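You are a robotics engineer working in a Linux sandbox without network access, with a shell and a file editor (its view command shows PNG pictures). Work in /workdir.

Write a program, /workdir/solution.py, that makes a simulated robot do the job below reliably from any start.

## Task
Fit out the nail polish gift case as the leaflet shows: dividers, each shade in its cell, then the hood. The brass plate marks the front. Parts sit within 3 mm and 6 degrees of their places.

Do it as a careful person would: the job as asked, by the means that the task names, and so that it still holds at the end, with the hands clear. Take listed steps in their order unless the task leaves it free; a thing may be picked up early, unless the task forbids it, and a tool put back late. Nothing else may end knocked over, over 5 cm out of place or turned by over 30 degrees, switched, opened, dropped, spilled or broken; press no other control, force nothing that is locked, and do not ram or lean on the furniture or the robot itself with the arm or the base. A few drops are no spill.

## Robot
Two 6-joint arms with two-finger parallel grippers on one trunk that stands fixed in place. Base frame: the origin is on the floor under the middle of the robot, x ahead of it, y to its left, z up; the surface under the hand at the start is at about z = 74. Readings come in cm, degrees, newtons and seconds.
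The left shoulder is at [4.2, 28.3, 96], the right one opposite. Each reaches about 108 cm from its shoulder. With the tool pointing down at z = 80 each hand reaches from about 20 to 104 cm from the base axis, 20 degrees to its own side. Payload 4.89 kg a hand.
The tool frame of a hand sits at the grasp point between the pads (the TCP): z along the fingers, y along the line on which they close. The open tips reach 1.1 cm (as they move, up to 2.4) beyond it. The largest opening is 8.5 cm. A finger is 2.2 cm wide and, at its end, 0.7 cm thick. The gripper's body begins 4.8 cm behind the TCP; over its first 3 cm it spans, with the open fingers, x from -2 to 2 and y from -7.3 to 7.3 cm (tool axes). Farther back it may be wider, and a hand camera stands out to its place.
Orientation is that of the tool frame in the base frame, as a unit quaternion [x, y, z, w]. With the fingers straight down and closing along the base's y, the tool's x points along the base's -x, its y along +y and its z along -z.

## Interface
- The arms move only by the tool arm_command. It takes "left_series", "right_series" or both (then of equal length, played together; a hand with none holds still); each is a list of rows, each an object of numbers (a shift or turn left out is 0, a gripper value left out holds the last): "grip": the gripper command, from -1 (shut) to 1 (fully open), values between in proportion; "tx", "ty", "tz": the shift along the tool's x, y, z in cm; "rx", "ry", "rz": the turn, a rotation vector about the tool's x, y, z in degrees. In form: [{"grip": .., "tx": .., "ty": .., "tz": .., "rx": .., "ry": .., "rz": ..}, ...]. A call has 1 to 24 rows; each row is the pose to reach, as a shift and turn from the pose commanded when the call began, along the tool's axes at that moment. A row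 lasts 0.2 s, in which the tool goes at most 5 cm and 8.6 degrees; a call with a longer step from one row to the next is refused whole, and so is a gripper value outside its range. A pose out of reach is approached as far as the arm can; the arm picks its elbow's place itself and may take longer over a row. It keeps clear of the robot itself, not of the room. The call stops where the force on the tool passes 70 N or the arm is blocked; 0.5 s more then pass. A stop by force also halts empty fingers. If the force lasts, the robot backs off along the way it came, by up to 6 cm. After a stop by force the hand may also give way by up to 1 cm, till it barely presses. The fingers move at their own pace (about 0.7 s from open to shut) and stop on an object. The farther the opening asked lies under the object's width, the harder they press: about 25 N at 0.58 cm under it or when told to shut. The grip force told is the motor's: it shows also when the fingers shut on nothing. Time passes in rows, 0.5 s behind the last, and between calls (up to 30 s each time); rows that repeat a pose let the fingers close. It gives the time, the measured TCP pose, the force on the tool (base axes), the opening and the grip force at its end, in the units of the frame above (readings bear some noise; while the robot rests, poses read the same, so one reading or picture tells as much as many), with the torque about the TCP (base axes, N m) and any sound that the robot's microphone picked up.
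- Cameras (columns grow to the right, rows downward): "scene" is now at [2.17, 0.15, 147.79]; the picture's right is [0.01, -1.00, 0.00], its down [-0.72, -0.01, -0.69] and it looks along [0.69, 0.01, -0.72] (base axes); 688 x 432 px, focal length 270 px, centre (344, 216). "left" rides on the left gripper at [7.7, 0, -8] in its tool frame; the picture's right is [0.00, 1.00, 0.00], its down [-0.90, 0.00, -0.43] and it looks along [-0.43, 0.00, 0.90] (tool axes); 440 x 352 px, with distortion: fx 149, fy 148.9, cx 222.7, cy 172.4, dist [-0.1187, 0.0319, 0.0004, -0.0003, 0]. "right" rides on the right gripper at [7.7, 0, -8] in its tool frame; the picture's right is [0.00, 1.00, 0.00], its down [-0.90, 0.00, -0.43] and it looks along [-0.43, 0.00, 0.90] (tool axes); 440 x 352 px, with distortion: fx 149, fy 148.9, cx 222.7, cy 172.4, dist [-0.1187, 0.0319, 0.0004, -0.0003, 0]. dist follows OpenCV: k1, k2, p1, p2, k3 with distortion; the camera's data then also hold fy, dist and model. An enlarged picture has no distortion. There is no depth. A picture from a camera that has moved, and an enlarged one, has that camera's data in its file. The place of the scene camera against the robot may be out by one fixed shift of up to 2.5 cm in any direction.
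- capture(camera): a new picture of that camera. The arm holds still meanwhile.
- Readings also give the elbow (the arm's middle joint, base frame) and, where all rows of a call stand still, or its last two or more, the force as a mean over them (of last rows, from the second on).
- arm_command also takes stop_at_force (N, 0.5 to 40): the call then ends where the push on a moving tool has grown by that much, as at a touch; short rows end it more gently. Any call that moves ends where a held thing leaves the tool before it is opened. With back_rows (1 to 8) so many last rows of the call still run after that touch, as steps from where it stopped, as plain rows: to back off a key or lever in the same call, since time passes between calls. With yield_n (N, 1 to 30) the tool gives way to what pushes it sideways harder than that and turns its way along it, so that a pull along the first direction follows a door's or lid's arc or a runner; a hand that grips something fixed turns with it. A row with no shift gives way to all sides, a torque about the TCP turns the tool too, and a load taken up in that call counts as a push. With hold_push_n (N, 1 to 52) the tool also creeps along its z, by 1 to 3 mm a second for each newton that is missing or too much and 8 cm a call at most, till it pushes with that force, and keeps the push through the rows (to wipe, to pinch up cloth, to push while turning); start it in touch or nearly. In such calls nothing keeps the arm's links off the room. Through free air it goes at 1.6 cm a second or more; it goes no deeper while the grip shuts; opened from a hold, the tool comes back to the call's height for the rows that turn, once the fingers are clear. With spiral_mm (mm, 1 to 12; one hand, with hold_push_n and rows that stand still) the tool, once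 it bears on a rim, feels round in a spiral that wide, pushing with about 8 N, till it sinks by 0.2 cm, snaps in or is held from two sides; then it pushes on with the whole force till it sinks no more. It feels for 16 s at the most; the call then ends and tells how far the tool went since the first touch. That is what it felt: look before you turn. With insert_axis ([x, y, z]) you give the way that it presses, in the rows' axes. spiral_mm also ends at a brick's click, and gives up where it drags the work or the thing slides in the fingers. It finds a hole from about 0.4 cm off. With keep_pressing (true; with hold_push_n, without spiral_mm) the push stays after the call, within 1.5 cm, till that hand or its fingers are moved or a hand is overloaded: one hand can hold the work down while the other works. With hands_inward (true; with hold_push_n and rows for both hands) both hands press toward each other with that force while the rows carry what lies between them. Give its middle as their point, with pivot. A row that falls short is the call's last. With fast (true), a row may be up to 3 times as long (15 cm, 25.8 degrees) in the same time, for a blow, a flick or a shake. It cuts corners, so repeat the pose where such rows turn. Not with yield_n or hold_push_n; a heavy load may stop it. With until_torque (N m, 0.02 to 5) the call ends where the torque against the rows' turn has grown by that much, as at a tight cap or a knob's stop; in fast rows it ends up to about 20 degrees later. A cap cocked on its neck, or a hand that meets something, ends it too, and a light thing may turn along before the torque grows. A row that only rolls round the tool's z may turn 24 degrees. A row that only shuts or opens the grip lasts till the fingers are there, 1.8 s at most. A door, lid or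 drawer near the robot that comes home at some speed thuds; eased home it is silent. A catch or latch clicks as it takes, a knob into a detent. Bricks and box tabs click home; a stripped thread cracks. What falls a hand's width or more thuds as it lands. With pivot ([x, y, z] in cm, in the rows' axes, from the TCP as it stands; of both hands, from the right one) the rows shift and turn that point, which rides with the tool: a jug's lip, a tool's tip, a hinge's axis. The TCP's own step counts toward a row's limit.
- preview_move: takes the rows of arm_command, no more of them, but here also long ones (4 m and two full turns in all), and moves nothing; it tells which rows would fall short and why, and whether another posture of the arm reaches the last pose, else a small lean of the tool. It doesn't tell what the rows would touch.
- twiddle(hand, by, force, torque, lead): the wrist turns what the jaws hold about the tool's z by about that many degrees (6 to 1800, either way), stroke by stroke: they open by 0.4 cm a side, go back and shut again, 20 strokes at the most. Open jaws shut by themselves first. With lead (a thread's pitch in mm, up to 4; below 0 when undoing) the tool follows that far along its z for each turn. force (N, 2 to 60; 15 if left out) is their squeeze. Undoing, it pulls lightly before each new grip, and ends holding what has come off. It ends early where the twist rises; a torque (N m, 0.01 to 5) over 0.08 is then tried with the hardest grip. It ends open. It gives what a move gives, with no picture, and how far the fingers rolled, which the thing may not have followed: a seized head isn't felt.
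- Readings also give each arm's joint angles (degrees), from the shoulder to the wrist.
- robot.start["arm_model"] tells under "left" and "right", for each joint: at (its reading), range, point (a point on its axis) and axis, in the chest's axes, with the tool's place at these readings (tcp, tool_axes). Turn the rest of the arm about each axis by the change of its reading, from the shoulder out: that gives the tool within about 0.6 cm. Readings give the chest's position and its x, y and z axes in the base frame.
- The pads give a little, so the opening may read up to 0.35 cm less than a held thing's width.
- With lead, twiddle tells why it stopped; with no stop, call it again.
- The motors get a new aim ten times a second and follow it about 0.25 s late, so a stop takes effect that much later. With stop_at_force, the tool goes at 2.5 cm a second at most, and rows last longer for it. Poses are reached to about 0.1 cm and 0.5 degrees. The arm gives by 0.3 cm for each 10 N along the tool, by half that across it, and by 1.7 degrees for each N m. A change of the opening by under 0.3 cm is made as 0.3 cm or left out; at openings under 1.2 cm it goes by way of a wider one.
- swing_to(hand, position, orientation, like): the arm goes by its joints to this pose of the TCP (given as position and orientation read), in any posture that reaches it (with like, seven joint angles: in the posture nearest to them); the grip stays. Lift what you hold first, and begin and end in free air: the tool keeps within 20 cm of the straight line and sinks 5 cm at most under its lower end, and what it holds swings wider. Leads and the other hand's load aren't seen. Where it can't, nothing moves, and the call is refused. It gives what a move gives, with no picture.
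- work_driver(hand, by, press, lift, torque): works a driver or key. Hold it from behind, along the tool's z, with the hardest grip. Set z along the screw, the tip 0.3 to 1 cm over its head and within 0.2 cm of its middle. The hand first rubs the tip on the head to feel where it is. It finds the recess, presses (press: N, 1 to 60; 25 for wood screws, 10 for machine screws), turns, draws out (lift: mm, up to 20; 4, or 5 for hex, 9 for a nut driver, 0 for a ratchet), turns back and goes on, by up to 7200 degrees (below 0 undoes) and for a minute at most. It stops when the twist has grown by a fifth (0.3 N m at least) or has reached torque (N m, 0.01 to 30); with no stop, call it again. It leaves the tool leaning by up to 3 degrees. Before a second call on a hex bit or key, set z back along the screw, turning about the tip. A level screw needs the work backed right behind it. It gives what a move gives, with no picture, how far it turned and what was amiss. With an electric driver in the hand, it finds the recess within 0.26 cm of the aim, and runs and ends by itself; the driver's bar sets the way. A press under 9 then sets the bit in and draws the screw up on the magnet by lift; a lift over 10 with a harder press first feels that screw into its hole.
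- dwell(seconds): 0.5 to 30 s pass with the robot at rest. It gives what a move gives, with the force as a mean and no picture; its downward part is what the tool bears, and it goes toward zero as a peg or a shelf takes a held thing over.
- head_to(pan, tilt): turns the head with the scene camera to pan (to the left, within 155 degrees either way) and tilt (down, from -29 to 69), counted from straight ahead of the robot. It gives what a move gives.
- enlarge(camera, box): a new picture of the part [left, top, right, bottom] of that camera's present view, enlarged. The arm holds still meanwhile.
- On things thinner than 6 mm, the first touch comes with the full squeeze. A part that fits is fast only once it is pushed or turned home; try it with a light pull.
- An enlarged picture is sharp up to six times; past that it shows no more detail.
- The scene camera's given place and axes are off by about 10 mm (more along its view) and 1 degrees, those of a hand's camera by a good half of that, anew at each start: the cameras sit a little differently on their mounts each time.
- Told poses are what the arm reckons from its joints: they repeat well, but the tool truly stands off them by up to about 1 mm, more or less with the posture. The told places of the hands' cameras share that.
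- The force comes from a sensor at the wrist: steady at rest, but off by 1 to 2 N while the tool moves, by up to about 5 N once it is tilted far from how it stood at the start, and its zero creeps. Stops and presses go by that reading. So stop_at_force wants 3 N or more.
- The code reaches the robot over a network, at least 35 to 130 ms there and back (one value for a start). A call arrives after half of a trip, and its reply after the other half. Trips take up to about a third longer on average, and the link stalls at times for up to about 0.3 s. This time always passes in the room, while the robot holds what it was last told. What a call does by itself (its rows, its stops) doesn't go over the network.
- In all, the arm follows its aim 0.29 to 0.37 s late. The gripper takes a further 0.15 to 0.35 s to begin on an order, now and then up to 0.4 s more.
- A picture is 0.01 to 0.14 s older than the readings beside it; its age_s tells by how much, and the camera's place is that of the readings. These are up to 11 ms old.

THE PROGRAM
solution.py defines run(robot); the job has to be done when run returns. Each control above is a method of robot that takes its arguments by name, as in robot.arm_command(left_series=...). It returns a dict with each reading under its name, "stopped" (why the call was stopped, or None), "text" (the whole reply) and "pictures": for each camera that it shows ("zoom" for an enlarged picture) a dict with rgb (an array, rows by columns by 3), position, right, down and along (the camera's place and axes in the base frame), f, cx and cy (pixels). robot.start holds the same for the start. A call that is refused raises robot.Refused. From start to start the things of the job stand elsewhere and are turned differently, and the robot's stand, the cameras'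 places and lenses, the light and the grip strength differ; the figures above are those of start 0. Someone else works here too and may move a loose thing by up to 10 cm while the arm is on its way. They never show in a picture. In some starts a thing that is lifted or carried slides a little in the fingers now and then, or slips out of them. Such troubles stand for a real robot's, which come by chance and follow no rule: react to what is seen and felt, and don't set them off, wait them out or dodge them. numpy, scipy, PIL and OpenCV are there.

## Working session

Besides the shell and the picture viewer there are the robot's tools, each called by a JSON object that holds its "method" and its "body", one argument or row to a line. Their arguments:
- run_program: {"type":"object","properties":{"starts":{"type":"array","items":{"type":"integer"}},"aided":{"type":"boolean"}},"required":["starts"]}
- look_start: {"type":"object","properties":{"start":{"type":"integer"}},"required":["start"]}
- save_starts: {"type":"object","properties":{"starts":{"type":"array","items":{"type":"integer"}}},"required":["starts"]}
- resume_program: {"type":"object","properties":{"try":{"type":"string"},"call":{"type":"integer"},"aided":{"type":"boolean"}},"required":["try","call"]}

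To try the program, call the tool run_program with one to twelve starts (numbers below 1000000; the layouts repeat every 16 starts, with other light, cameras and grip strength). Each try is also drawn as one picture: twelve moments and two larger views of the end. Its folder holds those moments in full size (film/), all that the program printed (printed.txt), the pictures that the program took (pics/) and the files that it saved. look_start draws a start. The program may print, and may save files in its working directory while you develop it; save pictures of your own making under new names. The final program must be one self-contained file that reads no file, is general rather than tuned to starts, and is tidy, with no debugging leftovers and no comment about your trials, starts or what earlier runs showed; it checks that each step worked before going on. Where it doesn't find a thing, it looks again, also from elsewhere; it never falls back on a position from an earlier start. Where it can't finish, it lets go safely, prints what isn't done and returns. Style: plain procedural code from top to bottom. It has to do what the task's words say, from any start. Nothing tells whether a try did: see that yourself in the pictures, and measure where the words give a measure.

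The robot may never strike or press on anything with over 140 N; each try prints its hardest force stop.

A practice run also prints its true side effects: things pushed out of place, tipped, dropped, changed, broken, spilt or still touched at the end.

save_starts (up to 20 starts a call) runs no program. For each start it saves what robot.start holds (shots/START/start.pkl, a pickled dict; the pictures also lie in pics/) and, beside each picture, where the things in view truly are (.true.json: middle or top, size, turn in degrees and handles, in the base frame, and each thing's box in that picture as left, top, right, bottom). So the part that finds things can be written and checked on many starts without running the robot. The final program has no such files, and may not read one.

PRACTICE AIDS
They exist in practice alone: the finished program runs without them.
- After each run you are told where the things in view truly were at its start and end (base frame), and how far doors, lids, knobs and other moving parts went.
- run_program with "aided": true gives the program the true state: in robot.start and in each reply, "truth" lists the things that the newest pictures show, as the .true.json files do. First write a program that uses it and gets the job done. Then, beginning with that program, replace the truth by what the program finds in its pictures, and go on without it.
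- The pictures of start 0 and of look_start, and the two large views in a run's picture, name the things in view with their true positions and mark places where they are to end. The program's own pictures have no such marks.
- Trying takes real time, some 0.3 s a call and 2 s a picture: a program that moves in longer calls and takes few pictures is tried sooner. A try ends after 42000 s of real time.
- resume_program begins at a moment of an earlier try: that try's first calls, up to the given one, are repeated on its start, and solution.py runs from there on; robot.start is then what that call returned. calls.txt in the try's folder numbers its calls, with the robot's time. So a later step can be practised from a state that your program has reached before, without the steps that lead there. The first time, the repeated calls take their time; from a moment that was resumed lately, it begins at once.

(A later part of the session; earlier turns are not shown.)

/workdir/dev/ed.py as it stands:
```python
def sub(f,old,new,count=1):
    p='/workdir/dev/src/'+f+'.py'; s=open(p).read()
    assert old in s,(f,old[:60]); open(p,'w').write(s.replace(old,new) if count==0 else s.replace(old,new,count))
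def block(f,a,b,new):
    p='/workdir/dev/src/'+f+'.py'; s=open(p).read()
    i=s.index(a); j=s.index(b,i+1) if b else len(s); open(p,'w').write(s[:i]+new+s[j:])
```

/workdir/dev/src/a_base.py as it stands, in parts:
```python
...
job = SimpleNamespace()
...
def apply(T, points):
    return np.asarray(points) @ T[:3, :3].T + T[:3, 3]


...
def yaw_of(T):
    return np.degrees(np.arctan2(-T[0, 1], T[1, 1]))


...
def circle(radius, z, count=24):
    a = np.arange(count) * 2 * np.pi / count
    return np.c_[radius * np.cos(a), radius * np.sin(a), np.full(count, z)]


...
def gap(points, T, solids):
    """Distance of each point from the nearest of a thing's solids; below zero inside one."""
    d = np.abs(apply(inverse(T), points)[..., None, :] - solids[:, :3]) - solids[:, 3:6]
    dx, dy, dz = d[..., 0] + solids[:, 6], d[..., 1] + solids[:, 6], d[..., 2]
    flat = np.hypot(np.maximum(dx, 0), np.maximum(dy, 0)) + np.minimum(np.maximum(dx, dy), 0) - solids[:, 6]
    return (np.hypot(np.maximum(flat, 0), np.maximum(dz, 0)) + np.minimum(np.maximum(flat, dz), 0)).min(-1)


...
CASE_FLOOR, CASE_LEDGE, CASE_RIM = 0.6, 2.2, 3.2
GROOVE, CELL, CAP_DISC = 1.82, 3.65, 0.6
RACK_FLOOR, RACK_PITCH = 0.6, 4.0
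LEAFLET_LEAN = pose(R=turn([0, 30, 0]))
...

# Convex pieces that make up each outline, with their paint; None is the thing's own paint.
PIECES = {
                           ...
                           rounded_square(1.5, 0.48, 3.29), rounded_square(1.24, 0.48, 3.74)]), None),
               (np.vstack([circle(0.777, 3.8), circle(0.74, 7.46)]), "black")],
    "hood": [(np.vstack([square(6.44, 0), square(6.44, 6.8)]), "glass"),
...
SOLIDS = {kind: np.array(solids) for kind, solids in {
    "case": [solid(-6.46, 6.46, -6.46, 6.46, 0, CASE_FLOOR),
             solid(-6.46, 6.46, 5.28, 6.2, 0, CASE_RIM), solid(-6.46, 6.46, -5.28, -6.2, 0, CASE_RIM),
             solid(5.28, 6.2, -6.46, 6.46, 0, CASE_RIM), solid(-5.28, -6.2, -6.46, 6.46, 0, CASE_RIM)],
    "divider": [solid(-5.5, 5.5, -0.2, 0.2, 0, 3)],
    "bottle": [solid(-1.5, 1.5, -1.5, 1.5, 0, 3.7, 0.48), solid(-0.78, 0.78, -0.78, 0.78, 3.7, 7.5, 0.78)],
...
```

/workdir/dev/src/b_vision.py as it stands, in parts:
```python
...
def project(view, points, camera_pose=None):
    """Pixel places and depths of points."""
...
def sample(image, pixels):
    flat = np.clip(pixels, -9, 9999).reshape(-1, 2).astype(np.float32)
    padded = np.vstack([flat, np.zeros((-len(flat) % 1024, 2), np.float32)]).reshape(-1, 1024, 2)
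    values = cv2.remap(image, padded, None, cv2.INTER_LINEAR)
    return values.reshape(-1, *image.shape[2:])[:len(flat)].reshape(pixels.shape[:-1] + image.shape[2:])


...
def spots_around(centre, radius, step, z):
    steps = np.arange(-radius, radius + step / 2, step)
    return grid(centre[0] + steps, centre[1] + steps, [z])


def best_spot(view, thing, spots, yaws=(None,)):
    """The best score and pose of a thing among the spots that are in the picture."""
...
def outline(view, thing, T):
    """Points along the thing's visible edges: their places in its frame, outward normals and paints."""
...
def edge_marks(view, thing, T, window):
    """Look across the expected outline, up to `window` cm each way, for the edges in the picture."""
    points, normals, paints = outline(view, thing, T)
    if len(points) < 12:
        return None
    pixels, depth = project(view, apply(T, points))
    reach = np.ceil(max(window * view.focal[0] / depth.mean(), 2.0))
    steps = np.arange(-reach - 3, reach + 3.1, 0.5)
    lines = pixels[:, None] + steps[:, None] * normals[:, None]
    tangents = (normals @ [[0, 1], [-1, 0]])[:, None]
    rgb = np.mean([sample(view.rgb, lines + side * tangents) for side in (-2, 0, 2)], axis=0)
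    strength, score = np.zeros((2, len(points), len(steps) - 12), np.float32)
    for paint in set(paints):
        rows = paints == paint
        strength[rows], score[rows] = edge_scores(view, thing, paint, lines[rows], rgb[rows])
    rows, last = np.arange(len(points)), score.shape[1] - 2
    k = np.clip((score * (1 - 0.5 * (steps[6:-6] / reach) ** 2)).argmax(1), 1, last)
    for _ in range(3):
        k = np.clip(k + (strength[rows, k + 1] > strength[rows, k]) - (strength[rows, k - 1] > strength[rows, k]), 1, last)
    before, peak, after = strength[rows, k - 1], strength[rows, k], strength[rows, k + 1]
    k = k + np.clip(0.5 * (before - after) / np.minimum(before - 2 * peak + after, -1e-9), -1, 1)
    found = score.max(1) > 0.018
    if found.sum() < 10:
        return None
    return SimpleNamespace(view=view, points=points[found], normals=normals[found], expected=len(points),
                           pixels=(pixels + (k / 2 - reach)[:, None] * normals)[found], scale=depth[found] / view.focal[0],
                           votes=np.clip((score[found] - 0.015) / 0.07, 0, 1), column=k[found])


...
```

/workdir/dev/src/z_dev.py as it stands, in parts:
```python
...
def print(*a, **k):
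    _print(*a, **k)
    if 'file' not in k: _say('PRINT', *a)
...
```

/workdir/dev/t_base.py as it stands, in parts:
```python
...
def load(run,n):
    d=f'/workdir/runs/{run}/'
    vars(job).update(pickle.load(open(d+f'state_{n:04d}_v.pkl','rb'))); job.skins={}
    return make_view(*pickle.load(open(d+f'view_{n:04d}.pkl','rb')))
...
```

```bash
cd /workdir/dev && python3 - <<'E'
from ed import *
sub('a_base','# Convex pieces','''# The glossy rim of a dark shade mirrors the table, so its colour ends this far inside its outline.
RIMS = dict.fromkeys(("red", "orange", "green", "purple", "blue", "teal"), 0.06)

# Convex pieces''')
sub('b_vision','''    found = score.max(1) > 0.018
''','''    scale = depth / view.focal[0]
    shift = k / 2 - reach + np.array([RIMS.get(paint, 0.0) for paint in paints]) / scale
    found = score.max(1) > 0.018
''')
sub('b_vision','''pixels=(pixels + (k / 2 - reach)[:, None] * normals)[found], scale=depth[found] / view.focal[0],''','''pixels=(pixels + shift[:, None] * normals)[found], scale=scale[found],''')
sub('b_vision','window * view.focal[0] / depth.mean(), 2.0','(window + RIMS.get(thing.paint, 0.0)) * view.focal[0] / depth.mean(), 2.0')
sub('a_base','GROOVE, CELL, CAP_DISC = 1.82, 3.65, 0.6','GROOVE, CELL, CAP_DISC = 1.82, 3.65, 0.61')
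sub('a_base','circle(0.74, 7.46)','circle(0.73, 7.45)')
E
python3 bench.py polish 009_start0 009_start1 009_start2 009_start3
```

```text
bottle 73 share [0.   0.59 0.76] xy [0.06 0.08 0.13] yaw [0.53 1.57 2.25] s 0.15
('009_start2', '204', 'white polish', array([0.  , 0.  , 0.  , 0.01]))
('009_start3', '241', 'teal polish', array([0.  , 0.  , 0.  , 0.01]))
('009_start3', '243', 'teal polish', array([0.  , 0.  , 0.  , 0.01]))
('009_start2', '253', 'blue polish', array([0.55, 0.08, 0.98, 0.15]))
('009_start2', '255', 'blue polish', array([0.59, 0.07, 1.44, 0.14]))
('009_start3', '155', 'orange polish', array([0.59, 0.01, 2.25, 0.17]))
```

View /workdir/dev/a.png

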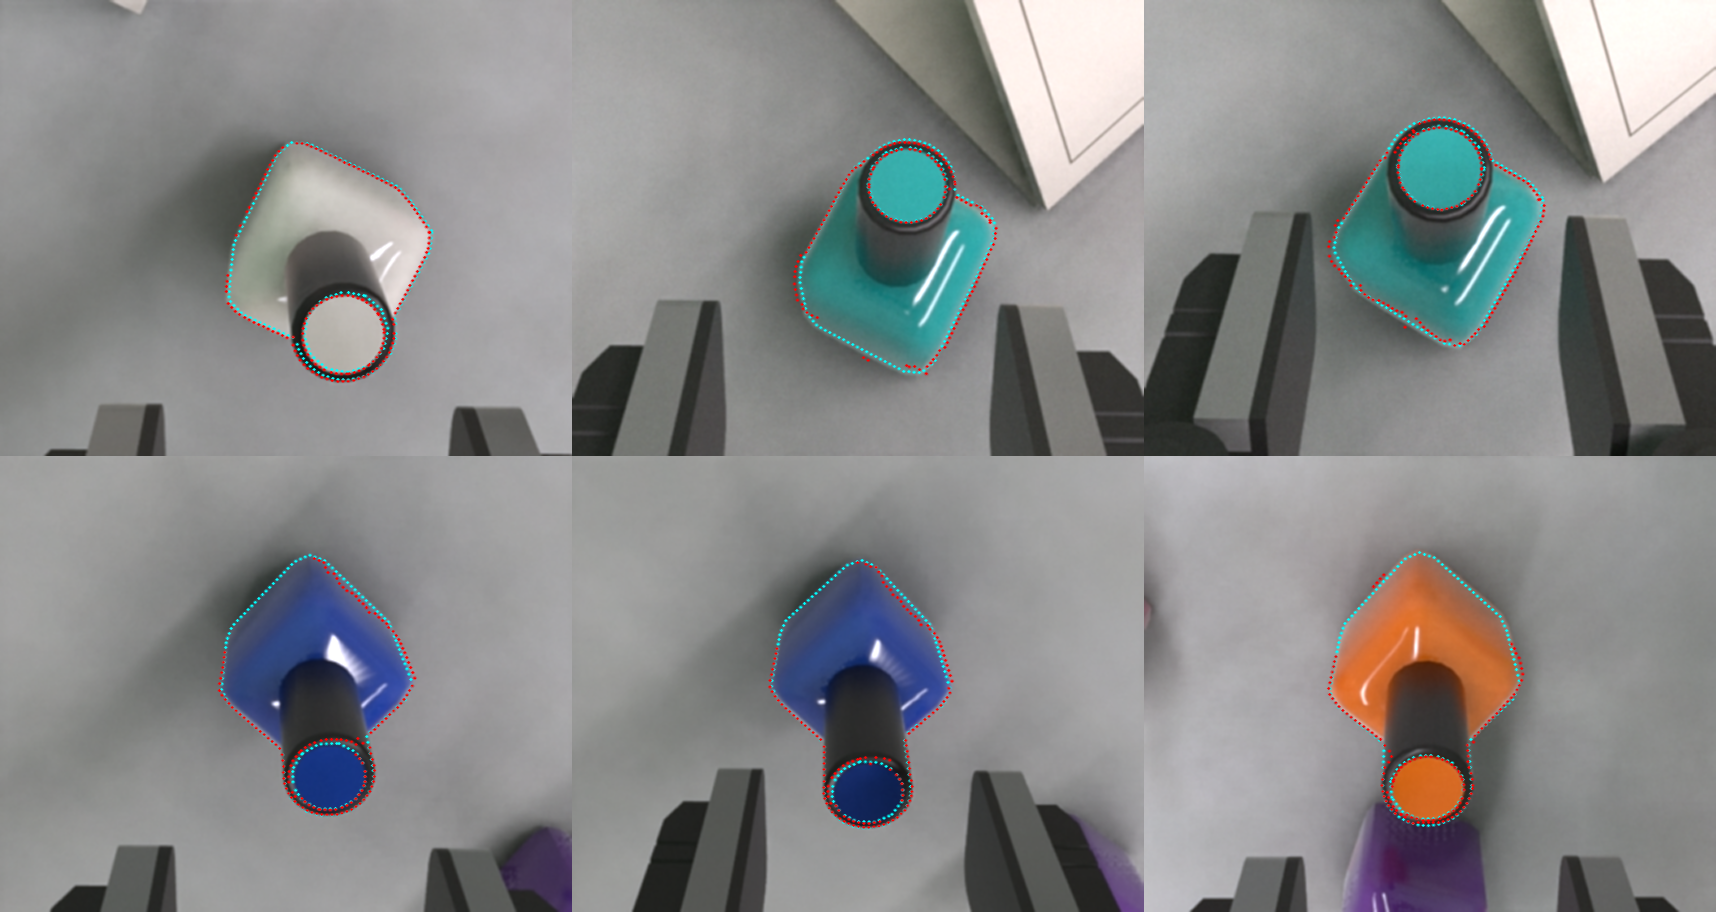

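```bash
cd /workdir/dev && python3 - <<'E'
from bench import *
for run,n,nm in (('009_start2',204,'white polish'),('009_start3',241,'teal polish')):
    v=load(run,n); th=job.things[nm]; print(best_spot(v,th,spots_around(th.T[:3,3],2.4,.4,74))[0])
    P=apply(th.T,[[0,0,3],[0,0,7.46],[1,0,3.4],[-1,0,3.4],[0,1,3.4],[0,-1,3.4]]); print(sample(v.hsv,project(v,P)[0]).round(2).tolist())
    print(gap(th.T[None,:3,3],job.leaflet.T@LEAFLET_LEAN,SOLIDS['leaflet']),job.leaflet.T[:3,3],yaw_of(job.leaflet.T))
E
```

```text
0.3229291440976446
[[91.94999694824219, 0.10000000149011612, 0.9599999785423279], [100.95999908447266, 0.07999999821186066, 0.3100000023841858], [87.66000366210938, 0.07000000029802322, 0.7599999904632568], [46.83000183105469, 0.05999999865889549, 0.2800000011920929], [87.27999877929688, 0.10000000149011612, 1.0399999618530273], [38.9900016784668, 0.05000000074505806, 1.3300000429153442]]
[2.53] [101.02 -11.42  74.51] 15.995783715403448
0.41525822997812156
[[177.6199951171875, 0.3499999940395355, 0.46000000834465027], [156.16000366210938, 0.09000000357627869, 0.8299999833106995], [135.22000122070312, 0.019999999552965164, 0.7699999809265137], [176.07000732421875, 0.3799999952316284, 0.4699999988079071], [175.61000061035156, 0.6200000047683716, 0.8799999952316284], [178.6699981689453, 0.6899999976158142, 1.159999966621399]]
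[2.24] [100.25 -19.85  74.24] -2.566660326706699
```

```bash
cd /workdir/dev; wc -l src/*; cat build.sh; cat src/a_base.py
```

```text
  283 src/a_base.py
  343 src/b_vision.py
  149 src/c_motion.py
  214 src/d_survey.py
   88 src/e_plan.py
  198 src/f_job.py
   77 src/z_dev.py
 1352 total
#!/bin/bash
cd /workdir/dev
if [ "$1" = final ]; then cat src/[a-y]_*.py > ../solution.py; else cat src/[a-z]_*.py $1 > ../solution.py; fi
python3 -m pyflakes ../solution.py 2>/dev/null; python3 -c "import ast;ast.parse(open('/workdir/solution.py').read())"; wc -l ../solution.py
"""Fit out the nail polish gift case: the dividers, each shade in its cell, then the hood.

Lengths are in cm and angles in degrees. A pose is a 4 x 4 matrix; a thing's own frame lies in the
middle of its foot, with z up. The case's front, where the brass plate sits, faces along its -y.
"""
from types import SimpleNamespace

import cv2
import numpy as np
from scipy.spatial.transform import Rotation

HANDS = ("right", "left")
UP = np.array([0.0, 0.0, 1.0])
job = SimpleNamespace()


class Setback(Exception):
    """A step did not work out; it may be tried again."""


# ------------------------------------------------------------------ geometry

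def unit(v):
    return v / np.linalg.norm(v, axis=-1, keepdims=True)


def wrap(angle, period=360.0):
    return (angle + period / 2) % period - period / 2


def turn(rotvec):
    return cv2.Rodrigues(np.radians(np.asarray(rotvec, float)))[0]


def rotvec(R):
    return Rotation.from_matrix(R).as_rotvec(degrees=True)


def pose(p=(0, 0, 0), R=np.eye(3)):
    T = np.eye(4)
    T[:3, :3], T[:3, 3] = R, p
    return T


def upright(x, y, z, yaw=0.0):
    return pose((x, y, z), turn(yaw * UP))


def inverse(T):
    return pose(-T[:3, :3].T @ T[:3, 3], T[:3, :3].T)


def apply(T, points):
    return np.asarray(points) @ T[:3, :3].T + T[:3, 3]


def raised(T, dz):
    return pose((0, 0, dz)) @ T


def backed(T, distance):
    return T @ pose((0, 0, -distance))


def yaw_of(T):
    return np.degrees(np.arctan2(-T[0, 1], T[1, 1]))


def angle_between(A, B):
    return np.degrees(np.arccos(np.clip((np.sum(A[:3, :3] * B[:3, :3]) - 1) / 2, -1, 1)))


def pointing_down(yaw, tilt=0.0):
    """A tool orientation with level closing line; a positive tilt lifts the camera's side."""
    return turn(yaw * UP) @ np.diag([-1.0, 1.0, -1.0]) @ turn([0, tilt, 0])


def grid(xs, ys, zs):
    return np.stack(np.meshgrid(xs, ys, zs, indexing="ij"), -1).reshape(-1, 3).astype(float)


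def square(half, z):
    return np.array([[half, half, z], [-half, half, z], [-half, -half, z], [half, -half, z]])


def circle(radius, z, count=24):
    a = np.arange(count) * 2 * np.pi / count
    return np.c_[radius * np.cos(a), radius * np.sin(a), np.full(count, z)]


def rounded_square(half, radius, z):
    rim = circle(radius, z, 8)
    return np.vstack([rim + corner for corner in square(half - radius, 0)])


def solid(x0, x1, y0, y1, z0, z1, rounding=0.0):
    return [(x0 + x1) / 2, (y0 + y1) / 2, (z0 + z1) / 2,
            abs(x1 - x0) / 2, abs(y1 - y0) / 2, abs(z1 - z0) / 2, rounding]


def gap(points, T, solids):
    """Distance of each point from the nearest of a thing's solids; below zero inside one."""
    d = np.abs(apply(inverse(T), points)[..., None, :] - solids[:, :3]) - solids[:, 3:6]
    dx, dy, dz = d[..., 0] + solids[:, 6], d[..., 1] + solids[:, 6], d[..., 2]
    flat = np.hypot(np.maximum(dx, 0), np.maximum(dy, 0)) + np.minimum(np.maximum(dx, dy), 0) - solids[:, 6]
    return (np.hypot(np.maximum(flat, 0), np.maximum(dz, 0)) + np.minimum(np.maximum(flat, dz), 0)).min(-1)


# ------------------------------------------------------------------ the parts

CASE_FLOOR, CASE_LEDGE, CASE_RIM = 0.6, 2.2, 3.2
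GROOVE, CELL, CAP_DISC = 1.82, 3.65, 0.61
RACK_FLOOR, RACK_PITCH = 0.6, 4.0
LEAFLET_LEAN = pose(R=turn([0, 30, 0]))
SHADES = ("red", "orange", "yellow", "pink", "white", "green", "purple", "blue", "teal")

# Hue and its tolerance, then the ranges of saturation and of brightness (the table's is 1).
PAINTS = {
    "red": (357, 11, 0.46, 2, 0.3, 9), "orange": (21, 9, 0.6, 2, 0.66, 9), "yellow": (49, 10, 0.42, 2, 0.6, 9),
    "pink": (338, 13, 0.2, 0.6, 0.7, 9), "white": (0, 999, -1, 0.14, 1.06, 9), "green": (122, 22, 0.28, 2, 0.3, 9),
    "purple": (273, 18, 0.3, 2, 0.3, 9), "blue": (228, 16, 0.35, 2, 0.3, 9), "teal": (180, 18, 0.35, 2, 0.3, 9),
    "rose": (354, 14, 0.16, 0.55, 0.5, 9), "cream": (38, 14, 0.1, 0.36, 0.66, 9), "wood": (22, 14, 0.22, 0.8, 0.1, 0.95),
    "brass": (45, 13, 0.34, 2, 0.3, 9), "black": (0, 999, -1, 0.45, -1, 0.42), "grey": (0, 999, -1, 0.14, 0.55, 1.3),
    "paper": (0, 999, -1, 0.17, 1.15, 9),
}

# The glossy rim of a dark shade mirrors the table, so its colour ends this far inside its outline.
RIMS = dict.fromkeys(("red", "orange", "green", "purple", "blue", "teal"), 0.06)

# Convex pieces that make up each outline, with their paint; None is the thing's own paint.
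PIECES = {
    "case": [(np.vstack([square(6.46, 0), square(6.46, 2.2)]), None),
             (np.vstack([square(6.08, 1), square(6.08, 3.16)]), None)],
    "divider": [(np.vstack([grid([-5.5, 5.5], [-0.2, 0.2], [0.15, 2.85]),
                            grid([-5.43, 5.43], [-0.195, 0.195], [0.01, 2.99])]), None)],
    "bottle": [(np.vstack([rounded_square(1.35, 0.48, 0), rounded_square(1.5, 0.48, 0.18),
                           rounded_square(1.5, 0.48, 3.29), rounded_square(1.24, 0.48, 3.74)]), None),
               (np.vstack([circle(0.777, 3.8), circle(0.73, 7.45)]), "black")],
    "hood": [(np.vstack([square(6.44, 0), square(6.44, 6.8)]), "glass"),
             (np.vstack([circle(1.2, 6.83), circle(1.2, 6.93)]), None),
             (np.vstack([circle(1.09, 7.1), circle(1.09, 8.7)]), None)],
    "leaflet": [(apply(LEAFLET_LEAN, grid([0], [-21.15, 21.15], [0.2, 30.4])), None)],
}
PIECES["knob"] = PIECES["hood"][1:]

SOLIDS = {kind: np.array(solids) for kind, solids in {
    "case": [solid(-6.46, 6.46, -6.46, 6.46, 0, CASE_FLOOR),
             solid(-6.46, 6.46, 5.28, 6.2, 0, CASE_RIM), solid(-6.46, 6.46, -5.28, -6.2, 0, CASE_RIM),
             solid(5.28, 6.2, -6.46, 6.46, 0, CASE_RIM), solid(-5.28, -6.2, -6.46, 6.46, 0, CASE_RIM)],
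    "divider": [solid(-5.5, 5.5, -0.2, 0.2, 0, 3)],
    "bottle": [solid(-1.5, 1.5, -1.5, 1.5, 0, 3.7, 0.48), solid(-0.78, 0.78, -0.78, 0.78, 3.7, 7.5, 0.78)],
    "hood": [solid(-6.44, 6.44, -6.44, 6.44, 0, 6.8), solid(-1.1, 1.1, -1.1, 1.1, 6.8, 8.8, 1.1)],
    "rack": [solid(-6, 6, -8.6, 8.6, 0, 1.3)],
    "leaflet": [solid(-1, 25, -22.5, 22.5, -2, 31.5)],
}.items()}

# Points at which a thing shows a paint (weight above zero) or does not (below zero).
PROBES = {
    "case": [(np.vstack([grid([-5.8, 5.8], np.linspace(-5.8, 5.8, 7), [1.2, 3.2]),
                         grid(np.linspace(-5.8, 5.8, 7), [-5.8, 5.8], [1.2, 3.2])]), None, 1.0),
             (np.vstack([grid([-7.8, 7.8], np.linspace(-6, 6, 4), [0, 3.2]),
                         grid(np.linspace(-6, 6, 4), [-7.8, 7.8], [0, 3.2])]), None, -0.8)],
    "divider": [(grid([-5, -3.8, -2.6, -1, 0, 1, 2.6, 3.8, 5], [0], [1.3, 2.1, 2.9]), None, 1.0),
                (grid([-6.3, 6.3], [0], [1.3, 2.9]), None, -0.6),
                (grid([-4, 0, 4], [-0.6, 0.6], [3.1]), None, -0.5)],
    "bottle": [(np.vstack([grid([-1.15, 1.15], [0.3], [0.8, 1.9, 3]),
                           grid([-0.6, 0, 0.6], [1.1], [0.8, 1.9, 3])]), None, 1.0),
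               (grid([-0.4, 0, 0.4], [0.6], [4.6, 5.6, 6.6]), "black", 0.8),
               (grid([-2.6, 2.6], [0], [0.8, 1.9, 3]), None, -0.6)],
    "hood": [(np.vstack([circle(0.75, 8.7, 6), circle(0.75, 7.4, 6)]), None, 1.0),
             (circle(2.6, 7.6, 12), "grey", 0.9), (grid([-0.3, 0.3], [-1.6, -2.4], [8.7]), "black", -0.8)],
    "leaflet": [(apply(LEAFLET_LEAN, np.vstack([grid([0], [-20.2, 20.2], np.linspace(1, 29, 8)),
                                                grid([0], np.linspace(-19, 19, 10), [1, 29.7])])), None, 1.0),
                (apply(LEAFLET_LEAN, np.vstack([grid([0], [-22.5, 22.5], np.linspace(1, 29, 8)),
                                                grid([0], np.linspace(-19, 19, 10), [-1.2, 31.8])])), None, -0.9)],
}


def add_thing(name, kind, paint):
    job.things[name] = SimpleNamespace(name=name, kind=kind, paint=paint, T=None, seat=None, hand=None, grip=None)


def pose_of(thing):
    """Where a thing is: in a hand, in its seat in the case, or on its own; None if unknown."""
    if thing.hand:
        return tool(thing.hand) @ inverse(thing.grip)
    if thing.seat is not None:
        return job.case.T @ thing.seat
    return thing.T


def obstacles(skip=()):
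    """The pose and solids of every known thing that no hand holds."""
    found = []
    for thing in job.things.values():
        if thing not in skip and not thing.hand and pose_of(thing) is not None:
            T = pose_of(thing)
            found.append((T @ LEAFLET_LEAN if thing.kind == "leaflet" else T, SOLIDS[thing.kind]))
    return found


def held_by(hand):
    return next((thing for thing in job.things.values() if thing.hand == hand), None)


# ------------------------------------------------------------------ the robot's body

OPEN_WIDTH = 8.5
LONGEST_SPAN = 80.9
ROLL_LIMIT = 166.0
CAMERA_PLACE = pose((7.6, 0, -8), turn([0, -25.6, 0]) @ turn([0, 0, 90]))


def tool(hand):
    reading = job.reading
    return pose(reading[hand + "_position"], Rotation.from_quat(reading[hand + "_orientation"]).as_matrix())


def opening(hand):
    return job.reading[hand + "_width"]


def fingertip(width):
    """How far the fingertips reach beyond the TCP at this opening."""
    return 2.4 - 5.7 + np.sqrt(5.7 ** 2 - (width / 2 - 0.6) ** 2)


def hand_solids(width):
    """The hand as boxes in the tool frame; the first four are the ends of the fingers."""
    tip, y = fingertip(width), width / 2
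    rows = [(1.1, y, y + 0.8, tip - 2.4, tip), (1.1, y, y + 1.35, tip - 4.0, tip - 2.4),
            (1.9, y + 0.2, y + 2.7, tip - 5.8, tip - 4.0), (2.0, y, 5.2 + y / 2, -8.0, tip - 5.8)]
    boxes = [solid(-x, x, side * y0, side * y1, z0, z1) for x, y0, y1, z0, z1 in rows for side in (1, -1)]
    return np.array(boxes + [solid(-3.2, 3.2, -6.8, 6.8, -11, -6.6), solid(-4.2, 4.2, -4.2, 4.2, -19, -11),
                             solid(3, 10.8, -2.4, 2.4, -12.5, -7.0)])


def hand_skin(width):
    """Points on the hand's surface, and the room that each should keep from other things."""
    width = round(width, 1)
    if width not in job.skins:
        points, room = [], []
        for i, box in enumerate(hand_solids(width)):
            spacing = 0.6 if i < 4 else 1.4
            inner = grid(*[np.linspace(-1, 1, int(2 * half / spacing) + 2) for half in box[3:6]])
            inner = inner[np.abs(inner).max(1) > 0.999]
            points.append(box[:3] + inner * box[3:6])
            room.append(np.full(len(inner), 0.15 if i < 4 else 0.6))
        job.skins[width] = np.vstack(points), np.concatenate(room)
    return job.skins[width]


def arm_shape(hand, T):
    """The distance from shoulder to wrist, the arm's heading, the wrist's roll and the wrist's joints."""
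    side = 1 if hand == "right" else -1
    x, z = T[:3, 0], T[:3, 2]
    centre = T[:3, 3] - 24.2 * z
    reach = centre - job.shoulder[hand]
    heading = np.arctan2(reach[1], reach[0]) - side * np.arcsin(min(1.0, 13.4 / np.hypot(*reach[:2])))
    across = np.array([-np.sin(heading), np.cos(heading), 0.0])
    out = unit(np.cross(z, across))
    joints = np.array([centre, centre - 10 * out, centre - 10 * out - side * 13.4 * across])
    roll = np.arctan2(np.cross(out, x) @ z, -out @ x)
    return np.linalg.norm(joints[2] - job.shoulder[hand]), np.degrees(heading), np.degrees(roll), joints


def reachable(hand, T):
    span, _, roll, _ = arm_shape(hand, T)
    return 30 < span < LONGEST_SPAN and abs(roll) < ROLL_LIMIT


def clearance(hand, T, width, others):
    """The room to spare between hand and wrist at this pose, and the table and the other things."""
    skin, room = hand_skin(width)
    points = np.vstack([apply(T, skin), arm_shape(hand, T)[3]])
    room = np.r_[room, 8.0, 8.0, 8.0]
    least = (points[:, 2] - job.table - room).min()
    for place, solids in others:
        size = np.linalg.norm(np.abs(solids[:, :3]) + solids[:, 3:6], axis=1).max()
        near = np.linalg.norm(points - place[:3, 3], axis=1) - room < size + 2
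        if near.any():
            least = min(least, (gap(points[near], place, solids) - room[near]).min())
    return least
```

```bash
cd /workdir/dev; cat src/b_vision.py
```

```text
# ------------------------------------------------------------------ pictures

def eye(view):
    return view.told @ job.mount[view.camera]


def project(view, points, camera_pose=None):
    """Pixel places and depths of points."""
    q = apply(inverse(eye(view) if camera_pose is None else camera_pose), points)
    depth = np.maximum(q[..., 2], 0.1)
    x, y = q[..., 0] / depth, q[..., 1] / depth
    k1, k2, p1, p2, k3 = view.dist
    r2 = x * x + y * y
    bend = 1 + r2 * (k1 + r2 * (k2 + r2 * k3))
    flat = np.stack([x * bend + 2 * p1 * x * y + p2 * (r2 + 2 * x * x),
                     y * bend + 2 * p2 * x * y + p1 * (r2 + 2 * y * y)], -1)
    return flat * view.focal + view.centre, depth


def on_plane(view, pixels, z):
    """The points at height z that these pixels show."""
    flat = (np.asarray(pixels, float) - view.centre) / view.focal
    flat = cv2.undistortPoints(flat.reshape(-1, 1, 2), np.eye(3), view.dist).reshape(-1, 2)
    camera = eye(view)
    rays = np.c_[flat, np.ones(len(flat))] @ camera[:3, :3].T
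    return camera[:3, 3] + rays * ((z - camera[2, 3]) / np.minimum(rays[:, 2:], -1e-3))


def in_picture(view, pixels, margin=0):
    return np.all((pixels > margin) & (pixels < view.size - 1 - margin), axis=-1)


def sample(image, pixels):
    flat = np.clip(pixels, -9, 9999).reshape(-1, 2).astype(np.float32)
    padded = np.vstack([flat, np.zeros((-len(flat) % 1024, 2), np.float32)]).reshape(-1, 1024, 2)
    values = cv2.remap(image, padded, None, cv2.INTER_LINEAR)
    return values.reshape(-1, *image.shape[2:])[:len(flat)].reshape(pixels.shape[:-1] + image.shape[2:])


def lens(picture, camera):
    axes = Rotation.from_matrix(np.c_[picture["right"], picture["down"], picture["along"]]).as_matrix()
    return SimpleNamespace(
        camera=camera, told=pose(picture["position"], axes), size=np.array(picture["rgb"].shape[1::-1]),
        focal=np.array([picture["f"], picture.get("fy", picture["f"])], float),
        centre=np.array([picture["cx"], picture["cy"]]) - 0.5, dist=np.array(picture.get("dist", np.zeros(5)), float))


def make_view(picture, camera):
    """A picture with its camera's data, its colours scaled so that the table is a grey of brightness 1."""
    view = lens(picture, camera)
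    rgb = cv2.GaussianBlur(picture["rgb"].astype(np.float32), (0, 0), 0.7)
    pixels = grid(np.arange(4, view.size[0] - 2, 8), np.arange(4, view.size[1] - 2, 8), [0])[:, :2]
    spots, colours = on_plane(view, pixels, job.table), sample(rgb, pixels)
    plain = (np.ptp(colours, axis=1) < 0.24 * colours.max(1)) & (colours.max(1) > 75)
    tabletop = plain & (spots[:, 0] > 40) & (spots[:, 0] < 100) & (np.abs(spots[:, 1]) < 60)
    chosen = tabletop if tabletop.sum() > 40 else plain
    view.rgb = rgb / (np.median(colours[chosen], axis=0) if chosen.any() else 150)
    view.hsv = cv2.cvtColor(view.rgb, cv2.COLOR_RGB2HSV)
    view.maps = {}
    view.tool = tool(camera) if camera in HANDS else None
    view.width = opening(camera) if camera in HANDS else None
    return view


def wide_view(camera):
    return make_view(job.robot.capture(camera=camera)["pictures"][camera], camera)


def close_view(camera, points, margin):
    """An enlarged picture of these points with a margin round them."""
    present = SimpleNamespace(**vars(job.lens[camera]))
    if camera in HANDS:
        present.told = tool(camera) @ CAMERA_PLACE
    pixels, depth = project(present, points)
    middle = (pixels.min(0) + pixels.max(0)) / 2
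    half = np.maximum(np.ptp(pixels, axis=0) / 2 + margin * present.focal / depth.mean(), present.size / 12)
    low = np.clip(middle - half, 0, present.size * 5 / 6)
    high = np.clip(middle + half, present.size / 6, present.size)
    reply = job.robot.enlarge(camera=camera, box=[int(round(v)) for v in (*low, *high)])
    return make_view(reply["pictures"]["zoom"], camera)


def corners(thing, T=None):
    return apply(pose_of(thing) if T is None else T, np.vstack([piece for piece, _ in PIECES[thing.kind]]))


def likeness(view, paint):
    """For each pixel, from 0 to 1, how well it matches a paint."""
    if paint not in view.maps:
        hue, spread, s0, s1, v0, v1 = PAINTS[paint]
        h, s, v = np.moveaxis(view.hsv, -1, 0)
        margins = [(spread - np.abs(wrap(h - hue))) / 6, (s - s0) / 0.1, (s1 - s) / 0.1, (v - v0) / 0.14, (v1 - v) / 0.14]
        view.maps[paint] = np.prod([np.clip(0.5 + m, 0, 1) for m in margins], axis=0).astype(np.float32)
    return view.maps[paint]


def hidden(view, points, thing=None):
    """Which points the hand or another thing hides from this camera."""
    camera = eye(view)[:3, 3]
    rays = points[:, None] + unit(camera - points)[:, None] * np.arange(0.35, 11, 0.4)[:, None]
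    blockers = obstacles(skip=(thing, job.hood, job.leaflet))
    covered = np.zeros(len(points), bool)
    if view.tool is not None:
        load = held_by(view.camera)
        if load and load is not thing and load is not job.hood:
            blockers.append((view.tool @ inverse(load.grip), SOLIDS[load.kind]))
        near = camera + unit(points - camera)[:, None] * np.arange(4, 15, 0.5)[:, None]
        ahead = np.arange(4, 15, 0.5) < np.linalg.norm(points - camera, axis=1)[:, None]
        covered |= ((gap(near, view.tool, hand_solids(view.width)[:-1]) < 0.08) & ahead).any(1)
    low, high = rays.min((0, 1)) - 12, rays.max((0, 1)) + 12
    for place, solids in blockers:
        if np.all((place[:3, 3] > low) & (place[:3, 3] < high)):
            covered |= (gap(rays, place, solids) < 0.1).any(1)
    return covered


# ------------------------------------------------------------------ finding things

def foot_height(thing):
    return job.table + (RACK_FLOOR if thing.kind == "divider" else 0.0)


def scan(view, thing, spots, yaws=(None,)):
    """Score a thing standing at each spot; gives the best score and yaw for each. Yaw None faces the camera."""
    scores = []
    for yaw in yaws:
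        toward = eye(view)[:3, 3] - spots
        a = np.arctan2(-toward[:, :1], toward[:, 1:2]) if yaw is None else np.full((1, 1), np.radians(yaw))
        score = np.ones(len(spots))
        for points, paint, weight in PROBES[thing.kind]:
            x, y, z = points.T
            offsets = np.stack([np.cos(a) * x - np.sin(a) * y, np.sin(a) * x + np.cos(a) * y, 0 * a + z], -1)
            match = sample(likeness(view, paint or thing.paint), project(view, spots[:, None] + offsets)[0]).mean(1)
            score *= 1 - abs(weight) * (1 - match if weight > 0 else match)
        scores.append(score)
    return np.max(scores, axis=0), np.array([yaw or 0.0 for yaw in yaws])[np.argmax(scores, axis=0)]


def spots_around(centre, radius, step, z):
    steps = np.arange(-radius, radius + step / 2, step)
    return grid(centre[0] + steps, centre[1] + steps, [z])


def best_spot(view, thing, spots, yaws=(None,)):
    """The best score and pose of a thing among the spots that are in the picture."""
    pixels = project(view, spots + 2.8 * UP)[0]
    keep = in_picture(view, pixels)
    if thing.kind == "divider":
        keep &= sample(likeness(view, thing.paint), pixels) > 0.2
    spots = spots[keep]
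    if thing is not job.leaflet and job.leaflet.T is not None:
        spots = spots[gap(spots, job.leaflet.T @ LEAFLET_LEAN, SOLIDS["leaflet"]) > -1]
    if not len(spots):
        return 0.0, None
    scores, best_yaws = scan(view, thing, spots, yaws)
    i = scores.argmax()
    top = (scores >= 0.95 * scores[i]) & (np.linalg.norm(spots - spots[i], axis=1) < 1.6)
    return scores[i], upright(*spots[top].mean(0), best_yaws[i])


def inner_edges(kind, camera):
    """Edges within a thing's outline: their ends, a step toward the side that shows the paint, and the paint."""
    if kind == "bottle":
        disc = circle(CAP_DISC, 7.46, 12) if camera[2] > 9 else []
        return [(a, b, -0.2 * a * [1, 1, 0], "disc") for a, b in zip(disc, np.roll(disc, 1, 0))]
    edges = []
    for quarter in range(4):
        side = upright(0, 0, 0, 90 * quarter)
        outward = side[:3, 0]
        if kind == "case" and np.linalg.norm(camera) < 50:
            for y in (-CELL, 0, CELL):
                edges.append((*apply(side, [[5.3, y - 1.3, 3.15], [5.3, y + 1.3, 3.15]]), 0.2 * outward, "brink"))
                edges.append((*apply(side, [[5.58, y - 1.3, 3.17], [5.58, y + 1.3, 3.17]]), 0.2 * outward, "seam"))
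            if 0 < unit(camera - 6.46 * outward) @ outward < 0.1:
                edges.append((*apply(side, [[6.46, -6.2, 2.2], [6.46, 6.2, 2.2]]), -0.2 * outward, "wood"))
        if kind == "hood" and camera @ outward < 4.5:
            edges.append((*apply(side, [[6.16, -6, 6.3], [6.16, 6, 6.3]]), -0.2 * UP, "glass"))
            edges.append((*apply(side, [[6.16, -6, 0], [6.16, 6, 0]]), 0.2 * UP, "glass"))
    return edges


def mirrors(camera, a, b):
    """Whether an edge bounds a wall of the case that is seen at so flat an angle that it mirrors the table."""
    walls = [axis for axis in (0, 1) if a[axis] == b[axis] and min(a[2], b[2]) < 2]
    return any(0 < unit(camera - (a + b) / 2)[axis] * np.sign(a[axis]) < 0.07 for axis in walls)


def outline(view, thing, T):
    """Points along the thing's visible edges: their places in its frame, outward normals and paints."""
    pieces, camera = PIECES[thing.kind], apply(inverse(T), eye(view)[:3, 3])
    shapes = [project(view, apply(T, vertices))[0].astype(np.float32) for vertices, _ in pieces]
    hulls = [cv2.convexHull(shape, returnPoints=False)[:, 0] for shape in shapes]
    edges = [(v[i], v[j], 0.1 * (v.mean(0) - (v[i] + v[j]) / 2), paint or thing.paint, k)
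             for k, (v, paint) in enumerate(pieces) for i, j in zip(hulls[k], np.roll(hulls[k], -1))
             if not (thing.kind == "case" and mirrors(camera, v[i], v[j]))]
    edges += [(*edge, -1) for edge in inner_edges(thing.kind, camera)]
    first, last, inward, paints, piece = map(np.array, zip(*edges))
    along = project(view, apply(T, last))[0] - project(view, apply(T, first))[0]
    length = np.minimum(np.linalg.norm(along, axis=1), 1500) + 1e-6
    marks = np.arange(1.5, length.sum(), 3.0 if thing.kind == "divider" else 4.0)
    which = np.searchsorted(np.cumsum(length), marks)
    points = last[which] + ((np.cumsum(length)[which] - marks) / length[which])[:, None] * (first - last)[which]
    pixels = project(view, apply(T, points))[0]
    normals = unit(along[which] @ [[0, -1], [1, 0]])
    normals *= np.sign(np.sum(normals * (pixels - project(view, apply(T, points + inward[which]))[0]), axis=1))[:, None]
    keep = in_picture(view, pixels, 5)
    for k, (_, paint) in enumerate(pieces):
        if paint != "glass":
            covered = [cv2.pointPolygonTest(shapes[k][hulls[k]], tuple(pixel), True) > -0.5 for pixel in pixels]
            keep &= ~np.array(covered, bool) | (piece[which] == k) | ((piece[which] < 0) & (thing.kind != "hood"))
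    if keep.any():
        keep[keep] = ~hidden(view, apply(T, points[keep]), thing)
    return points[keep], normals[keep], paints[which][keep]


def edge_scores(view, thing, paint, lines, rgb):
    """Along lines across an edge: how sharply the picture changes, and how well that suits the edge's paint."""
    light = rgb.mean(2)
    strength = np.linalg.norm(rgb[:, 7:-5] - rgb[:, 5:-7], axis=2)
    if paint == "glass":
        strength = np.maximum(light[:, 7:-5] - light[:, 5:-7], 0)
        return strength, 3 * np.minimum(strength, np.clip(light[:, 10:-2] - light[:, 2:-10], 0, 0.06))
    match = sample(likeness(view, paint if paint in PAINTS else thing.paint), lines)
    inside, outside = np.maximum(match[:, :-12], match[:, 3:-9]), match[:, 12:]
    if paint == "seam":
        strength = np.maximum(np.minimum(light[:, 2:-10], light[:, 10:-2]) - light[:, 6:-6], 0)
        return strength, 1.5 * strength * inside
    if paint == "brink":
        outside = outside * np.clip(4 * light[:, 12:] / (light[:, :-12] + 0.01) - 2.8, 0, 1)
    if paint == "disc":
        inside = outside = np.clip(4 * rgb[:, 10:-2].max(2) / (rgb[:, 2:-10].max(2) + 0.01) - 2, 0, 1)
        inside = 1 - inside
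    return strength, strength * (0.1 + inside) * (1.1 - outside)


def edge_marks(view, thing, T, window):
    """Look across the expected outline, up to `window` cm each way, for the edges in the picture."""
    points, normals, paints = outline(view, thing, T)
    if len(points) < 12:
        return None
    pixels, depth = project(view, apply(T, points))
    reach = np.ceil(max((window + RIMS.get(thing.paint, 0.0)) * view.focal[0] / depth.mean(), 2.0))
    steps = np.arange(-reach - 3, reach + 3.1, 0.5)
    lines = pixels[:, None] + steps[:, None] * normals[:, None]
    tangents = (normals @ [[0, 1], [-1, 0]])[:, None]
    rgb = np.mean([sample(view.rgb, lines + side * tangents) for side in (-2, 0, 2)], axis=0)
    strength, score = np.zeros((2, len(points), len(steps) - 12), np.float32)
    for paint in set(paints):
        rows = paints == paint
        strength[rows], score[rows] = edge_scores(view, thing, paint, lines[rows], rgb[rows])
    rows, last = np.arange(len(points)), score.shape[1] - 2
    k = np.clip((score * (1 - 0.5 * (steps[6:-6] / reach) ** 2)).argmax(1), 1, last)
    for _ in range(3):
        k = np.clip(k + (strength[rows, k + 1] > strength[rows, k]) - (strength[rows, k - 1] > strength[rows, k]), 1, last)
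    before, peak, after = strength[rows, k - 1], strength[rows, k], strength[rows, k + 1]
    k = k + np.clip(0.5 * (before - after) / np.minimum(before - 2 * peak + after, -1e-9), -1, 1)
    scale = depth / view.focal[0]
    shift = k / 2 - reach + np.array([RIMS.get(paint, 0.0) for paint in paints]) / scale
    found = score.max(1) > 0.018
    if found.sum() < 10:
        return None
    return SimpleNamespace(view=view, points=points[found], normals=normals[found], expected=len(points),
                           pixels=(pixels + shift[:, None] * normals)[found], scale=scale[found],
                           votes=np.clip((score[found] - 0.015) / 0.07, 0, 1), column=k[found])


def misfit(marks, T, mount=None):
    """How far, in cm, the thing's outline at pose T lies from each edge mark."""
    camera = None if mount is None else marks.view.told @ mount
    return np.sum((project(marks.view, apply(T, marks.points), camera)[0] - marks.pixels) * marks.normals, 1) * marks.scale


def support(marks, T, mount=None):
    """The share of the outline that has an edge right on it."""
    return np.sum(np.abs(misfit(marks, T, mount)) < np.maximum(0.04, 0.8 * marks.scale)) / marks.expected


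def slopes(errors, x):
    r = errors(x)
    return r, np.stack([(errors(x + 1e-3 * e) - r) / 1e-3 for e in np.eye(len(x))], 1)


def solve(errors, x, spread, tolerance, trust):
    """Robust least squares; x is drawn toward zero as a guess with this spread."""
    for _ in range(4):
        r, J = slopes(errors, x)
        weight = trust / len(r) / (1 + (r / tolerance) ** 2) ** 1.5
        x = x - np.linalg.solve(J.T @ (weight[:, None] * J) + np.diag(1 / spread ** 2), J.T @ (weight * r) + x / spread ** 2)
    return x


def vote(marks, errors, x, spread, window):
    """Among many changes of x, ever closer round the best ones, the one that lays the outline on most edges."""
    r, J = slopes(errors, x)
    scatter = np.minimum(spread, 0.5 * window / (np.percentile(np.abs(J), 90, axis=0) + 1e-6))
    chance = np.random.default_rng(0)
    best = np.zeros((1, 6))
    for level in (1.0, 0.4, 0.2, 0.1, 0.05):
        trials = np.vstack([best, chance.choice(best, 700) + chance.normal(size=(700, 6)) * scatter * level])
        pooled = cv2.dilate(marks.votes, np.ones((1, 2 * int(0.5 * level * window / marks.scale.mean()) + 1), np.uint8))
        columns = np.clip(marks.column + 2 * (r + trials @ J.T) / marks.scale + 0.5, 0, pooled.shape[1] - 1).astype(int)
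        total = pooled[np.arange(len(r)), columns].mean(1) - 0.004 * np.sum(((x + trials) / spread) ** 2, axis=1)
        best = trials[np.argsort(-total)[:40]]
    return x + best[0]


def nudged(T, frame, x):
    """T after a shift and a turn given in another frame."""
    return frame @ pose(x[:3], turn(x[3:6])) @ inverse(frame) @ T


STANDING = np.array([2, 2, 0.03, 0.05, 0.05, 20])


def refine(view, thing, T, window, spread=STANDING, frame=None, start=np.zeros(6)):
    """Fit the thing's outline to the picture, beginning near T; gives the outline's support and the pose."""
    frame = pose(T[:3, 3]) if frame is None else frame
    x, spread = np.array(start, float), np.asarray(spread, float)
    for width in (window, 0.45 * window, 0.11, 0.08):
        marks = edge_marks(view, thing, nudged(T, frame, x), width)
        if marks is None:
            return 0.0, T

        def errors(x):
            return misfit(marks, nudged(T, frame, x))

        x = vote(marks, errors, x, spread, width) if width > 0.11 else solve(errors, x, spread, 0.3 * width, 6e4)
    return support(marks, nudged(T, frame, x)), nudged(T, frame, x)


def best_fit(fits):
    return max(fits, key=lambda fit: fit[0])


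def refine_any_yaw(view, thing, T, window, spread=STANDING):
    """As refine, for a square thing whose yaw is not known."""
    if thing.kind == "hood":
        T = refine(view, SimpleNamespace(kind="knob", paint="brass"), T, window, spread * [1, 1, 1, 1, 1, 1e-3])[1]
        return best_fit(refine(view, thing, T @ upright(0, 0, 0, yaw), 0.7, np.minimum(spread, [0.1, 0.1, 9, 9, 9, 20]),
                               pose(T[:3, 3])) for yaw in range(0, 90, 9))
    return best_fit(refine(view, thing, T @ upright(0, 0, 0, yaw), window, spread) for yaw in (0, 30, 60))
```

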